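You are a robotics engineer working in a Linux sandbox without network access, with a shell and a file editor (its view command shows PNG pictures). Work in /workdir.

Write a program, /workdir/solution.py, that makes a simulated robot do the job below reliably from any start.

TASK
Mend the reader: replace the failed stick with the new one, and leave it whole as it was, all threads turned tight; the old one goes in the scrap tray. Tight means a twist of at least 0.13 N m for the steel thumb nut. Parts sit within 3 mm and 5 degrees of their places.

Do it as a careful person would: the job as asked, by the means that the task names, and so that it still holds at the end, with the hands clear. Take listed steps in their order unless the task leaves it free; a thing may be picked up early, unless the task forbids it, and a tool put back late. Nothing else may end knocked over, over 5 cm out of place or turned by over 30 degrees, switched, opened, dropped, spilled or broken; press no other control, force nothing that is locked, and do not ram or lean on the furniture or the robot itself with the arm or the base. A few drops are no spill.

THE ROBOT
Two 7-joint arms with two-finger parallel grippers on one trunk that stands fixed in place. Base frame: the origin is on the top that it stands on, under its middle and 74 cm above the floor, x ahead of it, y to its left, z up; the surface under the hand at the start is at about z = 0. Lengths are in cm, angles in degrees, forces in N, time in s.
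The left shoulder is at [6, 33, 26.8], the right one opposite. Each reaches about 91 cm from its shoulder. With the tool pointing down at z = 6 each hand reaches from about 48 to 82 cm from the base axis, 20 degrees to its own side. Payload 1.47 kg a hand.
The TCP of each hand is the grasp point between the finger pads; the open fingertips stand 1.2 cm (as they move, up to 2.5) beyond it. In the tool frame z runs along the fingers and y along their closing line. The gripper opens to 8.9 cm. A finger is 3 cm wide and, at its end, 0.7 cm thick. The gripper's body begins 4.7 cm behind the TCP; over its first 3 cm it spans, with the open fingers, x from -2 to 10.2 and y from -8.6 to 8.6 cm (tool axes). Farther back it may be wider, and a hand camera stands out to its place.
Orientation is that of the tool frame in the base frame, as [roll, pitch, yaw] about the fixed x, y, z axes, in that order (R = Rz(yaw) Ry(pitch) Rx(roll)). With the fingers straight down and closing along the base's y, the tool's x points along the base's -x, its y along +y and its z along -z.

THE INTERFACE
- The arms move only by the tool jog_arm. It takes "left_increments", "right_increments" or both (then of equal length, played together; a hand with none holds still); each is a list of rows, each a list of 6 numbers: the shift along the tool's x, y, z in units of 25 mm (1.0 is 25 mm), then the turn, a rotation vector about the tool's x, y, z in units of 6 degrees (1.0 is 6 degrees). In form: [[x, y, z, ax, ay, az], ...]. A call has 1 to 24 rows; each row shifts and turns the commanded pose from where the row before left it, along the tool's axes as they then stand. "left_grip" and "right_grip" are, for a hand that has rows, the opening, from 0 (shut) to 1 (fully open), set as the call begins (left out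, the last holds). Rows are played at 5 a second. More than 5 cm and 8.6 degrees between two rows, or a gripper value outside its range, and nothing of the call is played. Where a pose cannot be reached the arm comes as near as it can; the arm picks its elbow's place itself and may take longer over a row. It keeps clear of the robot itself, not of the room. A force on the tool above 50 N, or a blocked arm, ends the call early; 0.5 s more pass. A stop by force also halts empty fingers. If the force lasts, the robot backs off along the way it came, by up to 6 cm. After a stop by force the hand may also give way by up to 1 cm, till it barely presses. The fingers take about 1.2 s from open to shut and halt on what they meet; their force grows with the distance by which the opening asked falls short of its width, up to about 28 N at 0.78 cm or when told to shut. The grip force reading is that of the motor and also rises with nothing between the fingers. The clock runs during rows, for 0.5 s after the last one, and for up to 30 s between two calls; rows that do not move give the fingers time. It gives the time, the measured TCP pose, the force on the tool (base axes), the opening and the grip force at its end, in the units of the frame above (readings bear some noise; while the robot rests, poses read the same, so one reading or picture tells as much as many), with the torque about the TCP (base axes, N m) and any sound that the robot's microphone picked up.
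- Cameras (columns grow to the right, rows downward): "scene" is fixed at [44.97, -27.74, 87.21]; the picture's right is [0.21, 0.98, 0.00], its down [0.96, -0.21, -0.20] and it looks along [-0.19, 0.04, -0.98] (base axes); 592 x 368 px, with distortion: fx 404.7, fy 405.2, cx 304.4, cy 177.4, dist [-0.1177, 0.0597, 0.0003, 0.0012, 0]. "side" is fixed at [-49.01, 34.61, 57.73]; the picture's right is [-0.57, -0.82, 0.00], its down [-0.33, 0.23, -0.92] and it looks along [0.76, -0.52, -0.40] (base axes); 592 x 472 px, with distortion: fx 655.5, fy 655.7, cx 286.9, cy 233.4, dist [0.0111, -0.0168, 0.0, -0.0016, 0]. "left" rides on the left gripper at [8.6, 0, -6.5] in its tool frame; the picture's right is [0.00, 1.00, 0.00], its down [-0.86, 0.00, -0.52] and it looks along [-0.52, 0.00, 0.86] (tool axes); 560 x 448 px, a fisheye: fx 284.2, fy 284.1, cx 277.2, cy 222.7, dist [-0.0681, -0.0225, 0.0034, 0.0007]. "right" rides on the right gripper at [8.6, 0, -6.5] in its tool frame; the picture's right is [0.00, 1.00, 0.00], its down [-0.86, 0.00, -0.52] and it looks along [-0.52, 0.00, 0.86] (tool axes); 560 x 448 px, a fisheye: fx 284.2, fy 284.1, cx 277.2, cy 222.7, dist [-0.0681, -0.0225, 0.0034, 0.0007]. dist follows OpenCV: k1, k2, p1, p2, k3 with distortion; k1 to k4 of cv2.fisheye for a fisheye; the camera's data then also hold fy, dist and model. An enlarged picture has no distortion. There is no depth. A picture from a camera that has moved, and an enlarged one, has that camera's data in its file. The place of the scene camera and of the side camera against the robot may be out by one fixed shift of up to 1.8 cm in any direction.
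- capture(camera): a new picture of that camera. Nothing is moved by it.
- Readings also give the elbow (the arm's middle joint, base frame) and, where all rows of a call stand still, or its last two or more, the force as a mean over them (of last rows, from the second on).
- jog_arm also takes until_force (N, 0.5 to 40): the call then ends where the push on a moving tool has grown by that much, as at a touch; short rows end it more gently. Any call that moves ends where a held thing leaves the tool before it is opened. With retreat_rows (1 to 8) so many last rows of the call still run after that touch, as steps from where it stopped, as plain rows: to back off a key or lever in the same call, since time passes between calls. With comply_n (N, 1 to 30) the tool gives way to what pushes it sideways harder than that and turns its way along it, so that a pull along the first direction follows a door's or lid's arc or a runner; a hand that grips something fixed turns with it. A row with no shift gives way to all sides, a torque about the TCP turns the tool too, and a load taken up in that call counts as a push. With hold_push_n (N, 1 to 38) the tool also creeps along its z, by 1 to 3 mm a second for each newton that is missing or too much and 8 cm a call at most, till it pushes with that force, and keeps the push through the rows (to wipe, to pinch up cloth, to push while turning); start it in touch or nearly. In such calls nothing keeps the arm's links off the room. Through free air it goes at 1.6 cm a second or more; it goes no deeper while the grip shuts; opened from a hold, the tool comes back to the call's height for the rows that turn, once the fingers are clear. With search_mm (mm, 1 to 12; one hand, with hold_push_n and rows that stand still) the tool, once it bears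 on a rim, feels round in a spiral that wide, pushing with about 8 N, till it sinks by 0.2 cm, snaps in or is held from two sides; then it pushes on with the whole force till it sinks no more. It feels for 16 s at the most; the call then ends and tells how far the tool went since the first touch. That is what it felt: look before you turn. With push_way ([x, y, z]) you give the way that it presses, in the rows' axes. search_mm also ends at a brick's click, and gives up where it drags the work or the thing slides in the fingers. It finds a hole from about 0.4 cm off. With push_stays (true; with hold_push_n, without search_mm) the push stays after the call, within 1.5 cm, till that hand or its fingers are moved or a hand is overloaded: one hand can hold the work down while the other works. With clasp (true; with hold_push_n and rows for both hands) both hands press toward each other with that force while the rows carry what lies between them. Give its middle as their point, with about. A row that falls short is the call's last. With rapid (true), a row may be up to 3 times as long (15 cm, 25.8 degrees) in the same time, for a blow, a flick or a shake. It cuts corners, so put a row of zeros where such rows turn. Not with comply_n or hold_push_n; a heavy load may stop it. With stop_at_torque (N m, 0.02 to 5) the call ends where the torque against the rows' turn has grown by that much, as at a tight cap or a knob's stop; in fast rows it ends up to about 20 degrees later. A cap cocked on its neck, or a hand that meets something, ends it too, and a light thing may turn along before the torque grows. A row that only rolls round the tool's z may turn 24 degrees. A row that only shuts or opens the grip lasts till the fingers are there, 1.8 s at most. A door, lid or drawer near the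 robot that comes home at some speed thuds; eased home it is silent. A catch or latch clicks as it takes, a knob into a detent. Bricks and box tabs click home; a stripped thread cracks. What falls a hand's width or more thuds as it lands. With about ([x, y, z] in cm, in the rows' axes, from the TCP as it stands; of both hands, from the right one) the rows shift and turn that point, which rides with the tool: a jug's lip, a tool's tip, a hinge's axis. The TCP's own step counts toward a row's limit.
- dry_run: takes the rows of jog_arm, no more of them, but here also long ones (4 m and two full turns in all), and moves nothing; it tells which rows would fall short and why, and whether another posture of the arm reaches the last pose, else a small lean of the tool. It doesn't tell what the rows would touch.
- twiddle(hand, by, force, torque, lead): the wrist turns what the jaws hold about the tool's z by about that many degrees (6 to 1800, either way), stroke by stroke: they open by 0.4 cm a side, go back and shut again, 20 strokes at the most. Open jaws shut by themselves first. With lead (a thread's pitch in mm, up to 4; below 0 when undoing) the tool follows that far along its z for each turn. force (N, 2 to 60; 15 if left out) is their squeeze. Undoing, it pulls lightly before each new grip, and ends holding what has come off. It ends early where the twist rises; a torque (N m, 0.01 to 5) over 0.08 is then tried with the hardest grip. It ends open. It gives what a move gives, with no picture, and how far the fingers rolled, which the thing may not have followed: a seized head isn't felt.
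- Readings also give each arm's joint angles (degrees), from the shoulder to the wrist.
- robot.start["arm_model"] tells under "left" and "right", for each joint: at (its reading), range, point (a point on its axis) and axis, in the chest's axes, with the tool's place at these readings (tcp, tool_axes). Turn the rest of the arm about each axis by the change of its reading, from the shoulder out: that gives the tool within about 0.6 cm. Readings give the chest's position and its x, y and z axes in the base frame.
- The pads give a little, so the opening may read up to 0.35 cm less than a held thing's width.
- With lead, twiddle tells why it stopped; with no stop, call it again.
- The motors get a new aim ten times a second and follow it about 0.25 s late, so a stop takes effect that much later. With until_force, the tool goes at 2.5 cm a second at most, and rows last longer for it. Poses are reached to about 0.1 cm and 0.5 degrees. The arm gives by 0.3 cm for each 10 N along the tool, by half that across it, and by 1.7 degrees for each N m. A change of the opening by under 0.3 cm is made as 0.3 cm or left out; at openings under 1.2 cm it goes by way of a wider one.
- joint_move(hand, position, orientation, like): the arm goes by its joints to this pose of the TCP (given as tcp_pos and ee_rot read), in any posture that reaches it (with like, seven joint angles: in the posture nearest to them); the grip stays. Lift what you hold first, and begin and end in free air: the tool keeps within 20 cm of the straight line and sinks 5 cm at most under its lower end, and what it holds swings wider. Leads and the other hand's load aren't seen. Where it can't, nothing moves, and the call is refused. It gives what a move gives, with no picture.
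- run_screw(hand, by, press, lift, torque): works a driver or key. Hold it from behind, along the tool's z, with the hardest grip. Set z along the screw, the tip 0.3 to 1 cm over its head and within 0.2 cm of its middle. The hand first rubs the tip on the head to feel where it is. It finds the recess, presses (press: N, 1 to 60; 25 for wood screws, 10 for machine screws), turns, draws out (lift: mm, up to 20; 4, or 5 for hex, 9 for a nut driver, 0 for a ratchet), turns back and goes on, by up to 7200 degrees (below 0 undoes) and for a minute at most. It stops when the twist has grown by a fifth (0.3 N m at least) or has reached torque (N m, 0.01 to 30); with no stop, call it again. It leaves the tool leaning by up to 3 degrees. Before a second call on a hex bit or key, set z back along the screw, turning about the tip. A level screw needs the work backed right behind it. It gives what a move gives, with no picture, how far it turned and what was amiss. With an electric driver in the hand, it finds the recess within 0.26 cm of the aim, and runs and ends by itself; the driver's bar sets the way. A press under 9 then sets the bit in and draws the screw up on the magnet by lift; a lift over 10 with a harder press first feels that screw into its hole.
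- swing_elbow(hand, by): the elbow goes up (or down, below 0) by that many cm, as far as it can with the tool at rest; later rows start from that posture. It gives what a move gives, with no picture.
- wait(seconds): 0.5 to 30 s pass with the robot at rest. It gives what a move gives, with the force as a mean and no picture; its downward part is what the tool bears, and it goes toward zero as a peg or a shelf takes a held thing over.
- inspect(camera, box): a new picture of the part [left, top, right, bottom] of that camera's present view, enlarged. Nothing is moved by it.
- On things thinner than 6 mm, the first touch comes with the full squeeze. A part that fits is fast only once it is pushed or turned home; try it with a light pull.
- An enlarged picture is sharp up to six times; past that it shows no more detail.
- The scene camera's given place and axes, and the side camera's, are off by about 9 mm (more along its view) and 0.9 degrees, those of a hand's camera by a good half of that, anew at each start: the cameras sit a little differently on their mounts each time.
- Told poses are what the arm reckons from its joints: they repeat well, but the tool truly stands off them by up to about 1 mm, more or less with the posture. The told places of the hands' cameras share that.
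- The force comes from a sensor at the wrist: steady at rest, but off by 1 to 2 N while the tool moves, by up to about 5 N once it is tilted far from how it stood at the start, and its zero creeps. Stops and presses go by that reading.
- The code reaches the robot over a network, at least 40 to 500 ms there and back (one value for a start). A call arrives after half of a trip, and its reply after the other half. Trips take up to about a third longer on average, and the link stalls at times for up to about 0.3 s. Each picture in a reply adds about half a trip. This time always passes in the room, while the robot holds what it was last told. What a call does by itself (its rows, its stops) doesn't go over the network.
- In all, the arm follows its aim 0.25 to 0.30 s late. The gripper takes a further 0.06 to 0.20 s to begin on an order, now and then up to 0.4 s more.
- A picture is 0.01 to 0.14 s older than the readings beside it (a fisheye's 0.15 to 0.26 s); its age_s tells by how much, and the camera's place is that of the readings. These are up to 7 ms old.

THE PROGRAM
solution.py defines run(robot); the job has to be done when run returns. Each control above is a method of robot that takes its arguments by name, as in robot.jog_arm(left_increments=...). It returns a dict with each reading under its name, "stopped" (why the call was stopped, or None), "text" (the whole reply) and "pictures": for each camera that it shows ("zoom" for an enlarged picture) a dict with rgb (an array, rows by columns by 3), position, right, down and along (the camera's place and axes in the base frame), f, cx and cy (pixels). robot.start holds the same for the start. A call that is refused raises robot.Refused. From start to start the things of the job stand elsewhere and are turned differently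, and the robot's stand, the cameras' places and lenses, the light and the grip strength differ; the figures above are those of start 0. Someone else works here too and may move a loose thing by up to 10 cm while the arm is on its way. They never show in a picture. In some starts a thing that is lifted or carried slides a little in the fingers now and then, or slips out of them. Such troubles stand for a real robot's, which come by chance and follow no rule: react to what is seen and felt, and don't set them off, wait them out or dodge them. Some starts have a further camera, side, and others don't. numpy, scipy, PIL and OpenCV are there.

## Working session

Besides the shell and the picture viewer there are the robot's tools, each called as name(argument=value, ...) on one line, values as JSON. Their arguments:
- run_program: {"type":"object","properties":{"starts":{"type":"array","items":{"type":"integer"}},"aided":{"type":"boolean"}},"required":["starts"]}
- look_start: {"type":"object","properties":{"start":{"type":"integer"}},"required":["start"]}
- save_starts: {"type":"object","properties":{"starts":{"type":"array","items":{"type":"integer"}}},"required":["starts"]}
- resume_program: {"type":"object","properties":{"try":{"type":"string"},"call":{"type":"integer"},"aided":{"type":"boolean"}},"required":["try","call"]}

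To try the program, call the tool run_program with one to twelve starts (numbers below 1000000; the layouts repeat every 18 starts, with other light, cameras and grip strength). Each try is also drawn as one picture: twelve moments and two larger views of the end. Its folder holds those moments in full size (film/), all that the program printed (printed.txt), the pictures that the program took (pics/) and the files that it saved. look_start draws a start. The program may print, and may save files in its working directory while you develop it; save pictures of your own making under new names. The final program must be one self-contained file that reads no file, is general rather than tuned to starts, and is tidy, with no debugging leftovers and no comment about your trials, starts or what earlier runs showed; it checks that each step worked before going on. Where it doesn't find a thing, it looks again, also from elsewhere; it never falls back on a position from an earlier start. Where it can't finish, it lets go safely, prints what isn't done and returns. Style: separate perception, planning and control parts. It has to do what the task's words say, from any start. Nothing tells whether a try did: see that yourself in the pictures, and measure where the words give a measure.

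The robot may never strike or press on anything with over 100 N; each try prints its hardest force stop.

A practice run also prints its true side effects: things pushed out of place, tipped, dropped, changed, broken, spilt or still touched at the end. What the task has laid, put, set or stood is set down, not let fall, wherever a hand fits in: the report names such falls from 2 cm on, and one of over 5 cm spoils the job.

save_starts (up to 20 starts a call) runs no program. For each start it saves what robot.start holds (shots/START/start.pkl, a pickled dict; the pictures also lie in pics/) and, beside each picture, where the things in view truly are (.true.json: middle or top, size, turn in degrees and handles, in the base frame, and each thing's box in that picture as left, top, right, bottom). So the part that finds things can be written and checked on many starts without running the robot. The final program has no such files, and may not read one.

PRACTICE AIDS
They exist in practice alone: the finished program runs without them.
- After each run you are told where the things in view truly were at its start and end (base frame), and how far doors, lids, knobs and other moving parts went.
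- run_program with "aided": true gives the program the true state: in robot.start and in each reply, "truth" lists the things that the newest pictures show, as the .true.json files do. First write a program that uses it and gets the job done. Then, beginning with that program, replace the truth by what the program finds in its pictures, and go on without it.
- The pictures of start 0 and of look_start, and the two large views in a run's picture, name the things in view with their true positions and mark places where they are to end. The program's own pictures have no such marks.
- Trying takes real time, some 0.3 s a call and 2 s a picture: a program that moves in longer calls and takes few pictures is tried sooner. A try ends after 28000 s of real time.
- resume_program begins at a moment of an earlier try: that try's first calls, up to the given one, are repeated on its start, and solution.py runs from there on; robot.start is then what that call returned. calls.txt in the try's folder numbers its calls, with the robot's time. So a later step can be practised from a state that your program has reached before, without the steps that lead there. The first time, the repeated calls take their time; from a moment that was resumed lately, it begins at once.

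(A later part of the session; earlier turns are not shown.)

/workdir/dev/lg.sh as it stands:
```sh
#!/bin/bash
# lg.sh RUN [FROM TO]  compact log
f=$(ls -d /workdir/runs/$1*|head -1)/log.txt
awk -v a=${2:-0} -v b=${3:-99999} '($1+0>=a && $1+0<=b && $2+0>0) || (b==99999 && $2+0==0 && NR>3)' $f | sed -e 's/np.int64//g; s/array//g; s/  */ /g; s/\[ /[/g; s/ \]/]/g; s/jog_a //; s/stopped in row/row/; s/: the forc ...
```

```bash
cd /workdir && cat dev/p_power.py | cut -c1-200; for r in runs/05[7-9]_start* runs/060_start*; do echo "== $r"; cut -c1-260 $r/printed.txt | head -8; done 2>/dev/null | head -120
```

```text
def go(job, robot):
    mode = int(os.getcwd().split('start')[-1]) % 2
    arm, start = job.grab_nut('first nut', 1)
    def yaw():
        robot.capture(camera=arm.name)
        t = min([t for t in robot.truth if t['name'] == 'steel thumb nut'], key=lambda t: np.linalg.norm(np.array(t['centre']) - place_of(arm.pose)))
        r = [t['yaw'] for t in robot.truth if t['name'] in ('reader base', 'fan hood')]
        return wrap(t['yaw'] - r[0]), r[0]
    def show(tag): _print(tag, 'roll %.1f' % between(start, arm.pose)[5], 'Tz', arm.torque[2], 'w', arm.opening, 'ff', robot.last[arm.name + '_finger_force'], 'nut/reader', yaw(), arm.heard or '')
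    def back(p=None):
        arm.grip(3.0); arm.move(start if p is None else p, pace=1)
    R = lambda a: [0, 0, 0, 0, 0, a]
    def way(tag, n, rows, grip=0.0, at=None, **k):
        for i in range(n):
            back(at)
            try: s = arm.jog([STILL] + rows, grip, **k)
            except Failure as e: _print(tag, e); return
        show(tag + (' STOP' if s else ''))
    def tw(**k):
        back(); r = robot.twiddle(hand=arm.name, **k); arm.read(r); arm.aim = arm.pose; show(f'twiddle {r["stopped"]}')
    r = robot.inspect(camera=arm.name, box=[200, 150, 360, 310]); cv2.imwrite('nut.png', r['pictures']['zoom']['rgb'][:, :, ::-1])
    show('begin')
    way('slow 1.1', 3, [R(47 / 12)] * 12, 1.1)
    way('slow 0', 3, [R(47 / 12)] * 12)
    if mode == 0:
        way('fast 0', 3, [R(23.5)] * 2)
        way('fast 0', 3, [R(23.5)] * 2)
        way('rapid', 3, [R(47), STILL], rapid=True)
        way('rapid', 3, [R(47), STILL], rapid=True)
        way('rapid', 6, [R(47), STILL], rapid=True)
        tw(by=40, torque=1.0, force=60)
    else:
        tw(by=40, torque=1.0, force=60)
        way('tilt x', 3, [[0, 0, 0, 4, 0, 0]] + [R(47 / 12)] * 12)
        way('rock x', 3, [[0, 0, 0, 3, 0, 0]] + [[0, 0, 0, 6 * (-1) ** (k + 1), 0, 47 / 12] for k in range(12)])
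        for x in (0.7, 1.1, 1.4, -1.1, -1.4):
            rows = [between(shift(x), turn(z=47 / 12) @ shift(x))] * 12
            way(f'edge {x}', 2, rows, at=start @ shift(x))
    back(start @ turn(z=47))
    for k in range(6):
        arm.jog([STILL, R(-47), STILL], 0.0, rapid=True); show('undo rapid'); back(start @ turn(z=47))
    raise SystemExit
go(job, robot)
== runs/057_start212
== 0 [0 0s] find the reader, the new stick and the tray
== 1 [52 105s] take the first nut off
== 2 [178 326s] take the second nut off
[184 335s] begin roll 0.1 F [ 0.  -0.2  0.4] T [ 0.02  0.   -0.01] w 3.19 nut (-106.0, [32.7, 9.8, 3.5], [('reader', -107.0, [30.4, 2.1, 2.0], 0), ('fan ho', -107.0, [30.4, 2.1, 3.8], 0)]) 
[186 339s] firm roll -46.9 F [ 0.5 -0.6  0.2] T [ 0.01  0.05 -0.02] w 2.11 nut (-67.0, [32.7, 9.8, 3.5], [('reader', -107.0, [30.4, 2.1, 2.0], 0), ('fan ho', -107.0, [30.4, 2.1, 3.8], 0)]) 
[189 344s] test False roll -46.9 F [-0.8 -1.7  2.8] T [ 0.01  0.03 -0.03] w 2.21 nut (-20.0, [32.7, 9.8, 3.5], [('reader', -107.0, [30.4, 2.1, 2.0], 0), ('fan ho', -107.0, [30.4, 2.1, 3.8], 0)]) 
[192 350s] firm roll -47.1 F [ 0.1 -0.4  0. ] T [ 0.02  0.02 -0.01] w 2.16 nut (27.0, [32.7, 9.8, 3.5], [('reader', -107.0, [30.4, 2.1, 2.0], 0), ('fan ho', -107.0, [30.4, 2.1, 3.8], 0)]) 
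[195 355s] test False roll -47.3 F [ 0.1 -0.5  0.1] T [ 0.04  0.03 -0.02] w 2.16 nut (74.0, [32.7, 9.8, 3.5], [('reader', -107.0, [30.4, 2.1, 2.0], 0), ('fan ho', -107.0, [30.4, 2.1, 3.8], 0)]) 
== runs/057_start249
== 0 [0 0s] find the reader, the new stick and the tray
== 1 [67 131s] take the first nut off
== 2 [196 370s] take the second nut off
[205 392s] begin roll -0.2 F [-0.4  0.   0.2] T [ 0.02 -0.06 -0.01] w 3.15 nut (-134.0, [31.1, -29.0, 3.5], [('reader', -134.0, [25.6, -34.8, 2.0], 0), ('fan ho', -134.0, [25.6, -34.8, 3.8], 0)]) 
[207 396s] firm roll -47.2 F [-1.5 -3.6  0.9] T [-0.02  0.02 -0.03] w 2.12 nut (-93.0, [31.1, -29.0, 3.5], [('reader', -134.0, [25.6, -34.8, 2.0], 0), ('fan ho', -134.0, [25.6, -34.8, 3.8], 0)]) 
[210 402s] test False roll -47.0 F [-0.4 -0.1  0.1] T [ 0.04  0.02 -0.02] w 2.21 nut (-46.0, [31.1, -29.0, 3.5], [('reader', -134.0, [25.6, -34.8, 2.0], 0), ('fan ho', -134.0, [25.6, -34.8, 3.8], 0)]) 
[213 408s] firm roll -47.1 F [-0.2 -0.3  0.1] T [ 0.05  0.08 -0.03] w 2.16 nut (1.0, [31.1, -29.0, 3.5], [('reader', -134.0, [25.6, -34.8, 2.0], 0), ('fan ho', -134.0, [25.6, -34.8, 3.8], 0)]) 
[216 413s] test False roll -47.0 F [0.5 0.  0.2] T [-0.07  0.03  0.01] w 2.16 nut (48.0, [31.1, -29.0, 3.5], [('reader', -134.0, [25.6, -34.8, 2.0], 0), ('fan ho', -134.0, [25.6, -34.8, 3.8], 0)]) 
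== runs/058_start20
== 0 [0 0s] find the reader, the new stick and the tray
== 1 [52 116s] take the first nut off
begin roll 0.3 Tz 0.01 w 3.19 ff 0.0 nut/reader (0.0, -131.0) 
slow 1.1 roll 47.1 Tz 0.08 w 2.16 ff 28.0 nut/reader (-12.0, -131.0) 
slow 0 roll 47.0 Tz 0.0 w 2.16 ff 27.8 nut/reader (-13.0, -131.0) 
fast 0 roll 47.1 Tz 0.11 w 2.21 ff 28.1 nut/reader (-17.0, -131.0) 
fast 0 roll 47.2 Tz 0.1 w 2.21 ff 28.3 nut/reader (-18.0, -131.0) 
rapid the robot refused a move (row 2 steps farther than a row can; nothing moved)
== runs/058_start21
== 0 [0 0s] find the reader, the new stick and the tray
== 1 [54 104s] take the first nut off
begin roll -0.1 Tz 0.0 w 3.19 ff 0.0 nut/reader (0.0, -93.0) 
slow 1.1 roll 47.2 Tz 0.05 w 2.16 ff 27.4 nut/reader (-13.0, -93.0) 
slow 0 roll 46.9 Tz 0.01 w 2.16 ff 27.7 nut/reader (-14.0, -93.0) 
twiddle None roll 40.3 Tz 0.0 w 3.28 ff 0.0 nut/reader (-14.0, -93.0) 
tilt x roll 47.1 Tz 0.07 w 2.16 ff 27.7 nut/reader (-14.0, -93.0) 
rock x roll 46.9 Tz 0.03 w 2.21 ff 28.1 nut/reader (-14.0, -93.0) 
== runs/059_start20
== 0 [0 0s] find the reader, the new stick and the tray
== 1 [52 118s] take the first nut off
grip 0:0/2.21/0.02
steps 3:/2.16/0.00 6:/2.16/-0.07 9:2/2.11/-0.06 12:/2.11/-0.02 15:/2.11/-0.07 18:11/2.11/-0.03 21:/2.11/-0.03 24:/2.11/-0.04 27:20/2.11/0.04 30:/2.11/-0.02 33:/2.11/0.00 36:29/2.11/0.01 39:/2.11/-0.01 42:/2.11/-0.01 45:37/2.11/0.03
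steps 42:/2.11/-0.01 39:/2.11/0.02 36:29/2.11/0.02 33:/2.11/-0.03 30:/2.11/-0.04 27:20/2.11/0.02 24:/2.11/0.06 21:/2.11/0.03 18:10/2.11/0.07 15:/2.11/0.04 12:/2.11/0.04 9:2/2.11/0.11
steps 12:/2.11/-0.11 15:/2.11/-0.03 18:10/2.11/-0.02 21:/2.11/-0.05 24:/2.11/-0.02 27:19/2.11/-0.05 30:/2.11/0.04 33:/2.11/0.00 36:28/2.11/0.01 39:/2.11/0.00 42:/2.11/0.00 45:37/2.11/0.01
steps 42:/2.11/0.00 39:/2.11/0.01 36:29/2.11/0.02 33:/2.11/0.01 30:/2.21/0.03 27:4/2.21/0.06 24:/2.21/0.07 21:/2.21/0.14 18:-1/2.21/0.07 15:/2.16/0.07 12:/2.16/0.05 9:-1/2.11/0.13
rows 10 45:/2.11/0.02 9:0/2.11/0.14 45:/2.11/-0.01 9:/2.11/0.12 45:/2.11/0.01 9:/2.11/0.09 45:/2.11/-0.01 9:1/2.11/0.12 45:/2.11/-0.02 9:/2.11/0.13 45:/2.11/-0.02 9:/2.11/0.07 45:/2.11/-0.01 9:1/2.11/0.12 45:/2.11/-0.01 9:/2.11/0.16 45:/2.11/-0.01 9:/2.11/0.15
== runs/059_start21
== 0 [0 0s] find the reader, the new stick and the tray
== 1 [52 102s] take the first nut off
grip 0:0/2.16/-0.01
steps 3:/2.16/-0.02 6:/2.16/-0.06 9:2/2.13/-0.08 12:/2.13/-0.07 15:/2.13/-0.04 18:11/2.13/-0.01 21:/2.13/-0.06 24:/2.13/-0.02 27:20/2.13/-0.03 30:/2.13/0.01 33:/2.13/-0.03 36:29/2.13/-0.02 39:/2.13/-0.02 42:/2.13/0.00 45:38/2.13/-0.01
steps 42:/2.13/0.00 39:/2.13/0.00 36:29/2.13/0.00 33:/2.13/0.00 30:/2.13/-0.01 27:20/2.13/0.04 24:/2.13/-0.01 21:/2.13/0.01 18:11/2.13/-0.01 15:/2.13/0.07 12:/2.13/0.07 9:2/2.13/0.08
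steps 12:/2.13/-0.08 15:/2.13/0.00 18:11/2.13/0.00 21:/2.13/0.00 24:/2.13/-0.05 27:19/2.13/-0.05 30:/2.13/0.00 33:/2.13/-0.03 36:28/2.13/-0.01 39:/2.13/-0.01 42:/2.13/0.00 45:37/2.13/-0.02
steps 42:/2.13/0.02 39:/2.13/-0.01 36:29/2.13/0.01 33:/2.13/0.00 30:/2.13/-0.01 27:20/2.13/-0.01 24:/2.13/0.03 21:/2.13/0.03 18:11/2.13/0.04 15:/2.13/0.06 12:/2.13/0.06 9:2/2.13/0.08
rows 10 45:/2.13/-0.01 9:2/2.13/0.13 45:/2.13/-0.01 9:/2.13/0.13 45:/2.13/-0.02 9:/2.13/0.09 45:/2.13/-0.01 9:2/2.13/0.05 45:/2.13/0.00 9:/2.13/0.15 45:/2.13/-0.01 9:/2.13/0.09 45:/2.13/-0.01 9:1/2.13/0.13 45:/2.13/-0.02 9:/2.13/0.04 45:/2.13/-0.02 9:/2.13/0.1
== runs/059_start212
== 0 [0 0s] find the reader, the new stick and the tray
== 1 [52 105s] take the first nut off
grip 0:0/2.21/0.03
steps 3:/2.16/-0.06 6:/2.16/-0.04 9:2/2.11/-0.09 12:/2.11/-0.08 15:/2.11/-0.04 18:10/2.11/-0.03 21:/2.11/-0.03 24:/2.11/-0.06 27:19/2.11/-0.02 30:/2.11/-0.04 33:/2.11/-0.02 36:28/2.11/0.01 39:/2.11/-0.01 42:/2.11/-0.01 45:37/2.11/0.01
steps 42:/2.11/-0.03 39:/2.11/0.01 36:28/2.11/0.01 33:/2.11/0.01 30:/2.11/0.00 27:19/2.11/-0.02 24:/2.11/-0.05 21:/2.11/0.06 18:10/2.11/0.03 15:/2.11/0.07 12:/2.11/0.03 9:1/2.11/0.13
steps 12:/2.11/-0.07 15:/2.11/-0.06 18:10/2.11/0.03 21:/2.11/-0.06 24:/2.11/-0.06 27:19/2.11/-0.02 30:/2.11/-0.01 33:/2.11/0.00 36:28/2.11/-0.02 39:/2.11/0.00 42:/2.11/-0.02 45:37/2.11/-0.01
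steps 42:/2.11/0.00 39:/2.11/0.01 36:28/2.11/0.01 33:/2.11/0.02 30:/2.11/0.03 27:19/2.11/-0.04 24:/2.11/0.02 21:/2.11/0.05 18:10/2.11/0.00 15:/2.11/0.06 12:/2.11/0.06 9:1/2.11/0.11
rows 10 45:/2.11/-0.02 9:1/2.11/0.12 45:/2.11/0.02 9:/2.11/0.14 45:/2.11/-0.03 9:/2.11/0.11 45:/2.11/-0.01 9:1/2.11/0.09 45:/2.11/0.00 9:/2.11/0.13 45:/2.11/0.02 9:/2.11/0.07 45:/2.11/0.02 9:1/2.11/0.13 45:/2.11/0.01 9:/2.11/0.06 45:/2.11/0.01 9:/2.11/0.11 45:
== runs/059_start249
== 0 [0 0s] find the reader, the new stick and the tray
== 1 [74 148s] take the first nut off
grip 0:0/2.21/0.00
steps 3:/2.16/-0.04 6:/2.16/-0.07 9:3/2.12/-0.06 12:/2.12/-0.10 15:/2.12/-0.03 18:11/2.12/-0.04 21:/2.12/-0.02 24:/2.12/-0.01 27:20/2.12/0.01 30:/2.12/-0.01 33:/2.12/-0.01 36:29/2.12/-0.01 39:/2.12/0.00 42:/2.12/0.02 45:38/2.12/-0.02
steps 42:/2.12/0.02 39:/2.12/0.02 36:29/2.12/0.02 33:/2.12/0.02 30:/2.12/0.02 27:20/2.12/-0.01 24:/2.12/0.04 21:/2.12/0.04 18:12/2.12/0.03 15:/2.12/0.05 12:/2.12/0.09 9:3/2.12/0.10
steps 12:/2.12/-0.05 15:/2.12/0.00 18:11/2.12/-0.05 21:/2.12/-0.03 24:/2.12/-0.01 27:20/2.12/0.03 30:/2.12/-0.01 33:/2.12/0.00 36:29/2.12/-0.02 39:/2.12/0.01 42:/2.12/-0.01 45:38/2.12/0.00
steps 42:/2.12/0.01 39:/2.12/0.01 36:29/2.12/0.01 33:/2.12/0.02 30:/2.12/0.00 27:20/2.12/0.04 24:/2.12/0.06 21:/2.12/0.07 18:11/2.12/0.04 15:/2.12/0.05 12:/2.12/0.08 9:2/2.12/0.10
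rows 10 45:/2.12/-0.01 9:2/2.12/0.11 45:/2.12/0.03 9:/2.12/0.14 45:/2.12/0.00 9:/2.12/0.11 45:/2.12/0.00 9:2/2.12/0.15 45:/2.12/0.01 9:/2.12/0.13 45:/2.12/0.02 9:/2.12/0.14 45:/2.12/0.01 9:2/2.12/0.11 45:/2.12/0.00 9:/2.12/0.11 45:/2.12/0.02 9:/2.12/0.12 45:/2
== runs/060_start20
== 0 [0 0s] find the reader, the new stick and the tray
== 1 [52 116s] take the first nut off
FAILED the robot refused a move (row 2 steps farther than a row can; nothing moved)
END calls 61 sim 144 real 166 cpu 23
== runs/060_start21
== 0 [0 0s] find the reader, the new stick and the tray
== 1 [136 192s] take the first nut off
FAILED the robot refused a move (row 2 steps farther than a row can; nothing moved)
END calls 145 sim 212 real 265 cpu 46
== runs/060_start212
== 0 [0 0s] find the reader, the new stick and the tray
== 1 [52 107s] take the first nut off
setup [  8.79 -14.85  -0.05] 0.14561235379408713 [([8.6, -15.0, 0.4], 90, 134.0)]
setup [40.66  3.68  0.7 ] 178.49207417997852 [([40.8, 3.9, 0.4], 90, 163.0)]
[171 478s] Trouble: the new stick slipped out of the fingers; looking for it.
[181 505s] Trouble: the fingers can't get at the new stick where it lies; trying another way.
[222 630s] Trouble: the new stick is not where it fell; looking for it.
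[261 745s] Trouble: the new stick could not be picked up; trying another way.
== runs/060_start214
== 0 [0 0s] find the reader, the new stick and the tray
== 1 [52 106s] take the first nut off
setup [ 10.87 -10.85  -0.  ] 0.12460732074216066 [([10.6, -11.1, 0.4], 90, 133.0)]
setup [ 37.29 -12.81   0.65] 179.4391887153832 [([37.5, -12.8, 0.4], 90, 118.0)]
[143 385s] Trouble: the new stick had to be put down as it hung in the fingers; looking for it.
righted [ 14.   -10.82  -0.06] 0.11027853592505366 [([13.7, -10.9, 0.4], 90, 104.0)]
END calls 197 sim 533 real 764 cpu 190
== runs/060_start215
== 0 [0 0s] find the reader, the new stick and the tray
== 1 [62 154s] take the first nut off
flipped [([34.0, 2.1, 3.5], 0, -69.0), ([26.5, 7.1, 0.6], 180, -108.0)]
fitted [([34.0, 2.1, 3.5], 0, -70.0), ([39.5, -12.9, 3.9], 0, 35.0)]
END calls 343 sim 828 real 1114 cpu 120
== runs/060_start217
== 0 [0 0s] find the reader, the new stick and the tray
== 1 [51 104s] take the first nut off
setup [ 15.83 -12.68  -0.06] 0.04530145733447877 [([15.6, -12.8, 0.4], 90, 108.0)]
setup [16.73  8.41  0.66] 178.5589680969724 [([16.9, 8.1, 0.4], 90, 18.0)]
[136 375s] Trouble: the new stick is not where it fell; looking for it.
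righted [ 14.36 -12.62  -0.01] 0.08737742884730061 [([14.3, -12.8, 0.4], 90, 153.0)]
END calls 248 sim 714 real 993 cpu 259
== runs/060_start219
== 0 [0 0s] find the reader, the new stick and the tray
== 1 [52 116s] take the first nut off
flipped [([26.2, 13.0, 3.5], 0, -93.0), ([32.5, -12.7, 0.6], 180, -132.0)]
[240 547s] Trouble: the first nut slipped out of the fingers; looking for it.
[282 620s] Trouble: the first nut slipped out of the fingers; looking for it.
[328 723s] Trouble: the first nut slipped out of the fingers; looking for it.
```

```bash
cd /workdir && dev/lg.sh 056_start212 178 190 | cut -c1-230; echo; dev/lg.sh 056_start249 198 210 | cut -c1-230
```

```text
 178 328.5 REFIT first nut on None True rating 0.90 moved [0.04 0.05 0 0 0 0] 
 178 328.5 CONFIRM True
 178 328.5 MOVE_PART True cpu 1.3
 178 328.5 ===== 2 take the second nut off
 178 328.5 CHOOSE_VISIT ('right', (0))
 179 329.5 r 1 [0 0 0 0 0 0] grip=3.2 -> [11.91, 12.23, 7.29] [-179.9, 1.0, 13.4] F [0.1, -0.3, -0.1] T [0.03, 0.01, -0.02] w 3.19 
 179 329.5 ROUTE ('right', ([32.66, 9.79, 10.26]), 'top 10.3 cost 0.3')
 179 329.5 APPROACH (([60., 0., -2., 98., 0., 81., -15.]), '0.3')
 180 333.1 r 14 [12.96 14.11 -3.1 -0.69 1.12 -60.05] -> [32.7, 9.69, 10.2] [-180.0, -0.1, 73.4] F [0.1, -0.1, 0.1] T [0.0, 0.01, -0.01] w 3.19 q [22 20 37 119 -16 46 -4] 
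 180 333.1 TRAVEL True
 181 333.1 RATE reader right 0.94 [30.4 2.12 -0.01] yaw 73.5 moved [-0.01 0 -0.01 -0.09 0.01 0.02] 
 181 333.1 LOCATE True
 182 335.2 r 6 [0.02 -0.03 2.12 -0.02 -0.12 23.45] force=6 -> [32.66, 9.75, 8.12] [-179.9, 0.0, 49.9] F [0.0, -0.4, 0.0] T [0.06, 0.0, 0.0] w 3.19 
 183 337.4 r 8 [0.01 -0.01 2.4 -0.06 0.01 -0.04] force=5 -> [32.64, 9.69, 5.75] [-179.9, 0.0, 49.9] F [0.1, -0.2, 0.0] T [0.02, 0.02, -0.01] w 3.19 
 183 337.4 COME_DOWN True
 184 341.2 r 13 [0 0 0 0 0 -47.] grip=1.1 -> [32.69, 9.75, 5.82] [179.8, -0.1, 96.9] F [-0.8, -0.3, 2.4] T [0.05, -0.02, -0.1] w 2.16 
 185 342.7 r 3 [0 0 0 0 0 46.93] grip=2.7 -> [32.67, 9.71, 5.71] [-179.9, 0.0, 49.8] F [0.2, -0.4, 0.0] T [0.05, 0.03, -0.01] w 2.68 
 186 344.1 r 13 [0 0 0 0 0 -47.] torque=0.17 grip=1.1 -> [32.67, 9.7, 5.71] [-180.0, 0.0, 50.2] F [0.5, 0.0, 0.1] T [0.02, 0.02, 0.1] w 2.16 STOP row 3 (right hand): the torque grew by the amount asked; the commanded pose is now t
 187 345.8 r 3 [0 0 0 0 0 0.16] grip=2.7 -> [32.67, 9.69, 5.7] [-180.0, 0.0, 49.7] F [0.1, -0.1, -0.3] T [0.02, 0.01, -0.01] w 2.68 
 188 349.4 r 13 [0 0 0 0 0 -47.] grip=1.1 -> [32.7, 9.66, 5.69] [179.8, -0.1, 96.5] F [0.1, -0.2, 0.1] T [0.01, -0.11, -0.06] w 2.16 
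 189 350.8 r 3 [0 0 0 0 0 46.77] grip=2.7 -> [32.68, 9.64, 5.73] [180.0, 0.0, 49.8] F [-0.1, 0.0, 0.0] T [0.0, -0.02, -0.01] w 2.68 
 190 352.3 r 13 [0 0 0 0 0 -47.] torque=0.17 grip=1.1 -> [32.64, 9.69, 5.75] [180.0, 0.0, 50.3] F [0.1, 0.1, 0.1] T [0.01, 0.04, 0.09] w 2.16 STOP row 3 (right hand): the torque grew by the amount asked; the commanded pose is now 

 198 371.9 r 14 [-0.96 -10.96 -26.63 0.1 0.8 -0.02] -> [34.27, -22.56, 33.94] [179.7, 0.2, -73.6] F [-0.1, -0.1, 0.2] T [0.02, -0.02, -0.01] w 3.2 q [117 -32 -66 106 152 -88 -50] 
 199 376.7 joint r 1 [0 0 0 0 0 0] -> [35.61, -28.46, 33.96] [-179.9, -0.2, 46.7] F [-0.3, 0.2, 0.1] T [-0.03, -0.04, -0.01] w 3.2 q [75 -53 -40 127 -31 97 -2] 
 199 376.7 ROUTE ('right', ([31.18, -29.1 , 10.27]), 'top 34.0 cost 0.5')
 200 380.3 r 14 [-3.64 -2.75 23.7 0.03 0.15 0.01] -> [31.08, -29.06, 10.33] [-179.9, -0.1, 46.6] F [0.0, 0.2, 0.1] T [-0.01, 0.0, -0.01] w 3.2 q [65 -60 -62 164 -55 68 4] 
 200 380.3 TRAVEL True
 201 380.3 RATE reader right 0.98 [25.61 -34.92 0.02] yaw 46.6 moved [-0.08 0.05 0.02 0.05 0.02 -0.02] 
 201 380.3 LOCATE True
 202 382.4 r 6 [-0.05 -0.01 2.15 -0.06 -0.19 23.5] force=6 -> [31.09, -29.14, 8.17] [-180.0, 0.1, 23.1] F [-0.1, 0.0, 0.2] T [0.0, 0.0, 0.0] w 3.2 
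 203 384.7 r 8 [0.01 -0.01 2.41 0.01 0.02 -0.01] force=5 -> [31.12, -29.09, 5.78] [-180.0, 0.1, 23.1] F [0.0, 0.2, 0.1] T [-0.01, 0.01, -0.02] w 3.2 
 203 384.7 COME_DOWN True
 204 388.6 r 13 [0 0 0 0 0 -47.] grip=1.1 -> [31.08, -29.12, 5.79] [-179.8, -0.1, 69.9] F [-0.5, 0.1, 0.3] T [-0.08, -0.1, -0.17] w 2.21 
 205 390.0 r 3 [0 0 0 0 0 46.92] grip=2.7 -> [31.09, -29.07, 5.78] [-180.0, 0.1, 23.1] F [0.0, 0.1, 0.3] T [-0.02, 0.0, -0.02] w 2.69 
 206 391.7 r 13 [0 0 0 0 0 -47.] torque=0.17 grip=1.1 -> [31.09, -29.06, 5.78] [179.9, 0.1, 26.2] F [0.4, 0.4, 0.1] T [-0.07, -0.07, 0.14] w 2.12 STOP row 4 (right hand): the torque grew by the amount asked; the commanded pose is 
 207 393.4 r 3 [0 0 0 0 0 3.05] grip=2.7 -> [31.08, -29.07, 5.76] [179.9, 0.1, 22.6] F [0.0, 0.2, 0.2] T [-0.01, 0.01, 0.0] w 2.65 
 208 397.1 r 13 [0 0 0 0 0 -47.] grip=1.1 -> [31.07, -29.1, 5.74] [-179.9, 0.1, 69.4] F [-1.3, -0.2, 1.0] T [0.0, -0.13, -0.13] w 2.21 
 209 398.7 r 3 [0 0 0 0 0 46.66] grip=2.7 -> [31.09, -29.06, 5.81] [179.9, 0.2, 23.0] F [-0.1, -0.1, 0.2] T [0.02, -0.02, -0.01] w 2.69 
 210 400.4 r 13 [0 0 0 0 0 -47.] torque=0.17 grip=1.1 -> [31.09, -29.06, 5.81] [179.9, 0.1, 25.7] F [0.0, -0.2, 0.1] T [0.0, -0.06, 0.1] w 2.12 STOP row 4 (right hand): the torque grew by the amount asked; the commanded pose is no
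```

```bash
cd /workdir && cat src/36_grasps.py && grep -n "def hand_boxes" -A 28 src/10_parts.py
```

```text
Grasp = collections.namedtuple("Grasp", "height width opening back tilts")
NUT_GRASP = Grasp(height=0.33, width=2.1, opening=3.2, back=0.0, tilts=(0,))
STICK_GRASP = Grasp(height=0.18, width=2.2, opening=3.2, back=0.0, tilts=(0, -14, 14))
GRASPS = {"hood": Grasp(height=1.1, width=4.8, opening=6.2, back=0.0, tilts=(0, -18, 18)),
          "heat sink": Grasp(height=0.25, width=4.4, opening=6.0, back=0.0, tilts=(0, -14, 14)),
          "plug": Grasp(height=0.22, width=1.47, opening=2.6, back=0.35, tilts=(0, -15, 15)),
          "first nut": NUT_GRASP, "second nut": NUT_GRASP, "old stick": STICK_GRASP, "new stick": STICK_GRASP}
FINGER_HALF_WIDTH = 1.5

# How a fallen part is righted: the leans from which it topples upright when let go, and those at which it is laid
# down between two grasps; each with its cost.
Righting = collections.namedtuple("Righting", "topples halfway")
RIGHTINGS = {"plug": Righting({}, {90: 5, 112: 6}),
             **dict.fromkeys(NUTS, Righting({20: 1, 40: 2}, {90: 5, 112: 6})),
             **dict.fromkeys(STICKS, Righting({70: 0.5, 77: 1.5}, {180: 11}))}


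def grasp_pose(grasp, azimuth, tilt):
    """The tool in a part's frame: jaws across the azimuth, the fingers' lowest corner at the grasp's height."""
    height = grasp.height + FINGER_HALF_WIDTH * np.sin(np.radians(abs(tilt)))
    return shift(-grasp.back, 0, height) @ pointing_down(azimuth, tilt) @ shift(z=-finger_reach(grasp.width))


def grasps_of(name, azimuths=(0, 180)):
    """The ways to hold a part, each with a cost."""
    grasp = GRASPS[name]
    return [(grasp_pose(grasp, azimuth, tilt), 1.0 * (tilt != 0) + abs(wrap(2 * azimuth)) / 100)
            for azimuth in azimuths for tilt in grasp.tilts]


def plug_grasps():
    """Ways to hold the plug in its hole, the open fingers clear of the stick: (tool, opening, cost)."""
    opening, stick = GRASPS["plug"].opening, SHAPES["old stick"].solids[0].moved(SEATS["old stick"])
    options = [(SEATS["plug"] @ turn(z=yaw) @ shift(-back) @ pose, opening, cost + abs(yaw) / 40 + back)
               for yaw, back in ((0, 0), *itertools.product((-25, 25), (0, 0.56))) for pose, cost in grasps_of("plug")]
    return [option for option in options if stick.distance(carry(option[0], finger_points(opening))).min() > 0.1]


def table_costs(tools, drops):
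    """The cost of each tool pose for meeting the table, which may stop the fingers short by so much."""
    def lowest(points):
        return (tools[:, 2, :3] @ points.T).min(1) + tools[:, 2, 3]

    fingers = lowest(finger_points(2.0))
    return 100 * ((lowest(HAND_BODY) < 0.8) | (fingers < -np.array(drops))) + 3 * ramp(fingers, 0, -1)


def fallen_grasps(name, pose, solids, random):
    """The ways to hold a part that lies anyhow among these solids: (spin of the part, grasp, cost)."""
    grasp, shape = GRASPS[name], SHAPES[name]
    if shape.repeat:    # headings: spin, azimuth, tilt and the shifts along the part and across the pad
        tilts = (0, -15, 15, -30, 30) if pose[2, 2] > 0 else (180, 165, 195, 128, 232, 122, 238)
        headings = itertools.product((0,), (0, 180), tilts, np.linspace(-2.4, 2.4, 5), (0, -1.35, 1.35))
    else:
        level = np.degrees(np.arctan2(pose[2, 1], pose[2, 0]))
        headings = itertools.product(level + np.arange(0, 360, 30), (0,), range(-180, 180, 15), (0,), (0, -1.1, 1.1))
    ups = np.array([0.55, 0.35, 0.2, 0])    # how far up the pad it is held
    waist, tip = shape.corners()[:, 2].max() / 2, finger_reach(grasp.width)
    fingers = np.vstack([finger_points(grasp.opening), finger_points(grasp.width)])
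    fingers = fingers[fingers[:, 2] > tip - 3]

    def room(tools, points):
        points = np.einsum("nij,pj->npi", tools[:, :3, :3], points) + tools[:, None, :3, 3]
        return np.min([points[..., 2]] + [solid.distance(points) for solid in solids], axis=(0, 2))

    options = []
    for spin, azimuth, tilt, along, across in headings:
        frame, heading = pose @ turn(z=spin), pointing_down(azimuth, tilt)
        lean, roll = 180 - lean_of(frame @ heading), abs(frame[2, 1])
        if lean < 66 and roll < 0.65:
            grasps = np.array([shift(along, 0, waist) @ heading @ shift(across, 0, up - tip) for up in ups])
            gaps = np.minimum(room(frame @ grasps, fingers), room(frame @ grasps, HAND_BODY) - 0.6)
            costs = 4 * tightness(ups, 0.45, 0) + (abs(along) + abs(across)) / 2 + random.uniform(0, 0.7, len(ups))
            costs += 3 * tightness(gaps, 0.35, 0.05) + 100 * (gaps < 0.05)
            slant = abs(wrap(2 * tilt)) / 60 if shape.repeat else 0
            if costs.min() < 100:
                options.append((turn(z=spin), grasps[costs.argmin()], costs.min() + lean / 60 + 2 * roll + slant))
    if not options:
        raise Unreachable(f"the fingers can't get at the {name} where it lies")
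    return options


def presses(spot, sides, tilts, solids=SHAPES["reader"].solids[1:]):
    """Ways to put shut fingers on a spot among solids, the wrist leaning to a side: (tool, opening, cost)."""
    tip = np.array([(x, y, finger_reach(0)) for x in (-FINGER_HALF_WIDTH, FINGER_HALF_WIDTH) for y in (-0.7, 0.7)])
    fingers, options = finger_points(0), []
    for side, tilt, azimuth in itertools.product(sides, tilts, range(0, 360, 45)):
        pose = turn(z=side) @ turn(y=tilt) @ pointing_down(azimuth)
        corners = carry(pose, tip)
        lowest = corners[corners[:, 2] < corners[:, 2].min() + 0.01].mean(0)
        pose = shift(*(spot - lowest)) @ pose
        if min(solid.distance(carry(pose, fingers)).min() for solid in solids) > 0.25:
            options.append((pose, 0.0, (tilt - tilts[0]) / 30 + 0.4 * (azimuth % 90 != 0)))
    return options


def stick_presses():
    """Ways to hold the reader down by its stick, leaning away from the plug."""
    top = SEATS["old stick"][2, 3] + STICK_HEIGHT
    return [(pose, opening, cost + tipping) for x, tipping in ((1.0, 0), (1.8, 0.5), (2.9, 2))
            for pose, opening, cost in presses((x, 0, top), (-70, -35, 0, 35, 70), (18, 27, 36))]


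def top_presses(spot, tilts, solids):
    """Ways to press on a spot, upright if that can be."""
    leaning = presses(spot, range(0, 360, 45), tilts, solids)
    return presses(spot, (0,), (0,), solids) + [(pose, opening, cost + 1.5) for pose, opening, cost in leaning]


def plug_presses():
    """Ways to press on the plug's head."""
    return top_presses(carry(SEATS["plug"], (0, 0, PLUG_HEIGHT + PLUG_PROUD)), (12,), SHAPES["reader"].solids)


def plate_presses():
    """Ways to hold the reader down by a corner of its plate, leaning away from the bay."""
    return [press for end, edge in itertools.product((-1, 1), (-1, 1))
            for press in presses((8.5 * end, 2.2 * edge, PLATE_TOP),
                                 edge * (90 - end * np.array([0, 45, 90])), (10, 20, 30))]


class Parking:
    """Finds places on the bare table for the parts that come off."""

    def __init__(self, arms, world, floor):
        self.world, self.floor = world, floor
        self.shoulders = np.array([arm.chain.shoulder[:2] for arm in arms.values()])

    @staticmethod
    def footprint(name):
        reach = GRASPS[name].opening / 2 + 1.2
        fingers = box_edges(((-1.6, 1.6), (-reach, reach), (0, 0)), 1.5)
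        corners = SHAPES[name].corners()
        body = box_edges([(low, high) for low, high in zip(corners.min(0), corners.max(0) * [1, 1, 0])], 1.5)
        return np.unique(np.vstack([fingers, body, body * [1, 0, 0]]), axis=0)

    def cramped(self, name, poses):
        """Whether something stands where the fingers would be, for a part at each of these poses."""
        terrain, footprint = self.floor.terrain(self.world, [name]), 1.15 * self.footprint(name)
        return np.array([self.floor.grid.read(terrain, carry(pose, footprint)).any() for pose in poses])

    def lies_free(self, name):
        """Whether a part lies flat on the table, with room for the fingers round it."""
        pose = self.world.pose(name)
        return name != "plug" and lean_of(pose) < 8 and pose[2, 3] < 0.3 and not self.cramped(name, [pose])[0]

    def in_tray(self, name):
        pose = inverse(self.world.pose("tray")) @ self.world.pose(name)
        return bool(np.all(np.abs(pose[:2, 3]) < SHAPES["tray"].corners().max(0)[:2]))

    def drags(self, name):
        """Shifts that draw a loose part out into the open, or to the middle of the tray it is in, and their costs."""
        grid, solids, pose = self.floor.grid, self.world.solids(without=[name]), self.world.pose(name)
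        points = carry(pose, np.vstack([SHAPES[name].points, SHAPES[name].corners()]))
        ways = np.array([(x, y, 0) for length in (4, 7, 10) for x, y in polygon(0, 0, length, 12)])
        if self.in_tray(name):
            ways = (carry(self.world.pose("tray"), [(x, 0, 0) for x in (0, -1.2, 1.2)]) - place_of(pose)) * [1, 1, 0]
        shifts = np.array([shift(*way) for way in ways])
        paths = points + np.array([0, 0.1, 0.3, 0.5, 0.75, 1])[:, None, None, None] * ways[:, None]
        gaps = np.min([solid.distance(paths) for solid in solids], axis=(0, 3))
        pushes = (gaps < np.minimum(gaps[0], 0.3) - 0.15).any(0) | grid.read(self.floor.clutter, paths[3:]).any((0, 2))
        room = grid.read(self.floor.depth(self.floor.terrain(self.world, [name]) == 0), paths[-1]).min(1)
        return shifts, 100 * pushes + 2 * tightness(room, 3, 0) + 8 * self.cramped(name, shifts @ levelled(pose))

    def ranked(self, name, blocked):
        """All poses with room for the part, the best first, and their costs."""
        grid, reader = self.floor.grid, self.world.pose("reader")
        room, seen_room = self.floor.depth(blocked == 0), self.floor.depth((blocked == 0) & self.floor.known)
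        places = Grid(place_of(reader) - 38, place_of(reader) + 38, 1.5).points().reshape(-1, 3)
        places = places[grid.read(room, places) > 2]
        reach = np.linalg.norm(places[:, None, :2] - self.shoulders, axis=2)
        way_there, holder = np.linspace(place_of(reader), places, 30), self.world.parent(name)
        own_reach = reach[:, [HANDS.index(holder)]] if holder in HANDS else reach
        shared = 4 if name in NUTS else 1   # either hand may bring the plug to a nut
        far = (0.05 * np.linalg.norm(places - place_of(reader), axis=1)
               + 3 * grid.read(self.floor.clutter, way_there).any(0)                        # not behind other things
               + 2 * (tightness(own_reach, 28, 20) + tightness(own_reach, 60, 70)).min(1)   # easy for one hand
               + shared * (tightness(reach, 24, 14) + tightness(reach, 60, 74)).max(1)      # and better for both
               + 2 * tightness(np.linalg.norm(places, axis=1), 20, 12))                     # away from the trunk
        poses, costs = [], []
        for yaw in range(-180, 180, 15 if SHAPES[name].repeat else 60):
            rotation = turn(z=yaw_of(reader) + yaw)
            footprints = places[:, None] + carry(rotation, self.footprint(name))
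            fits, gap = grid.read(room, footprints).min(1) > 0.7, grid.read(seen_room, footprints).min(1)
            poses += [shift(*place) @ rotation for place in places[fits]]
            costs += list((far + 2 * tightness(gap, 3, 0.7) + abs(yaw) / 300)[fits])
        if not poses:
            raise Failure(f"there is no room to put the {name} down")
        order = np.argsort(costs)
        return np.array(poses)[order], np.array(costs)[order]

    def places(self, name, count=50):
        """A spread of good places for a part that leave room for the covers still to come off."""
        floor = self.floor
        blocked = (floor.clutter | (floor.terrain(self.world) > 0)).astype(np.float32)
        blocked[:, floor.grid.xs < 0] = blocked[[0, -1]] = blocked[:, -1] = 1     # the table may end behind the trunk
        for later in ("heat sink", "hood"):
            if later != name and self.world.parent(later) == "reader":
                best = self.ranked(later, blocked)[0][0]
                floor.grid.fill(blocked, carry(best, 1.08 * SHAPES[later].corners()), 1)
        poses, costs = self.ranked(name, blocked)
        chosen, left = [], np.ones(len(poses), bool)
        while left.any() and len(chosen) < count:
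            chosen.append(left.argmax())
            offsets = poses - poses[chosen[-1]]
            left &= (np.linalg.norm(offsets[:, :2, 3], axis=1) > 5) | (np.linalg.norm(offsets[:, :2, 0], axis=1) > 0.7)
        return [Place(None, poses[k], costs[k] - costs[0]) for k in chosen]
255:def hand_boxes(opening):
256-    """The hand as boxes (x, y, z) in the tool frame: four for the fingers, four for their links and base, the rest."""
257-    tip, half = finger_reach(opening), opening / 2
258-    knuckle = 5.3 + 0.38 * opening
259-    boxes = [((-width, width), sorted((side * half, side * (half + thickness))), span)
260-             for width, thickness, span in ((1.6, 0.75, (tip - 4.7, tip)), (0.9, 1.6, (tip - 4.7, tip - 1.15)),
261-                                            (1.8, 2.2, (-5.0, tip - 3.8))) for side in (-1, 1)]
262-    return boxes + [((-1.8, 1.8), (-knuckle, knuckle), (-8.5, -4.0)),
263-                    ((-2.9, 2.9), (-5.2, 5.2), (-8.5, -4.7)),
264-                    ((-3.8, 3.8), (-5.3, 5.3), (-18.5, -8.5)),
265-                    ((-5.7, -3.4), (-2.2, 2.2), (-12.7, -8.5)),
266-                    ((3.8, 8.0), (-0.6, 0.6), (-14.0, -8.5)),
267-                    ((7.4, 11.2), (-1.8, 1.8), (-10.5, -6.8)),
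268-                    ((-3.9, 3.9), (-3.9, 3.9), (-29.5, -18.5))]
269-
270-
271-def hand_solids(tool, opening):
272-    return [Solid.box(*box).moved(tool) for box in hand_boxes(opening)]
273-
274-
275-def box_edges(box, spacing):
276-    """Points along a box's edges."""
277-    axes = [np.linspace(low, high, int((high - low) / spacing) + 2) for low, high in box]
278-    grid = np.array(list(itertools.product(*axes)))
279-    return grid[sum(np.isin(grid[:, k], box[k]) * 1 for k in range(3)) >= 2]
280-
281-
282-def finger_points(opening):
283-    return np.vstack([box_edges(box, 0.35) for box in hand_boxes(opening)[:4]])
```

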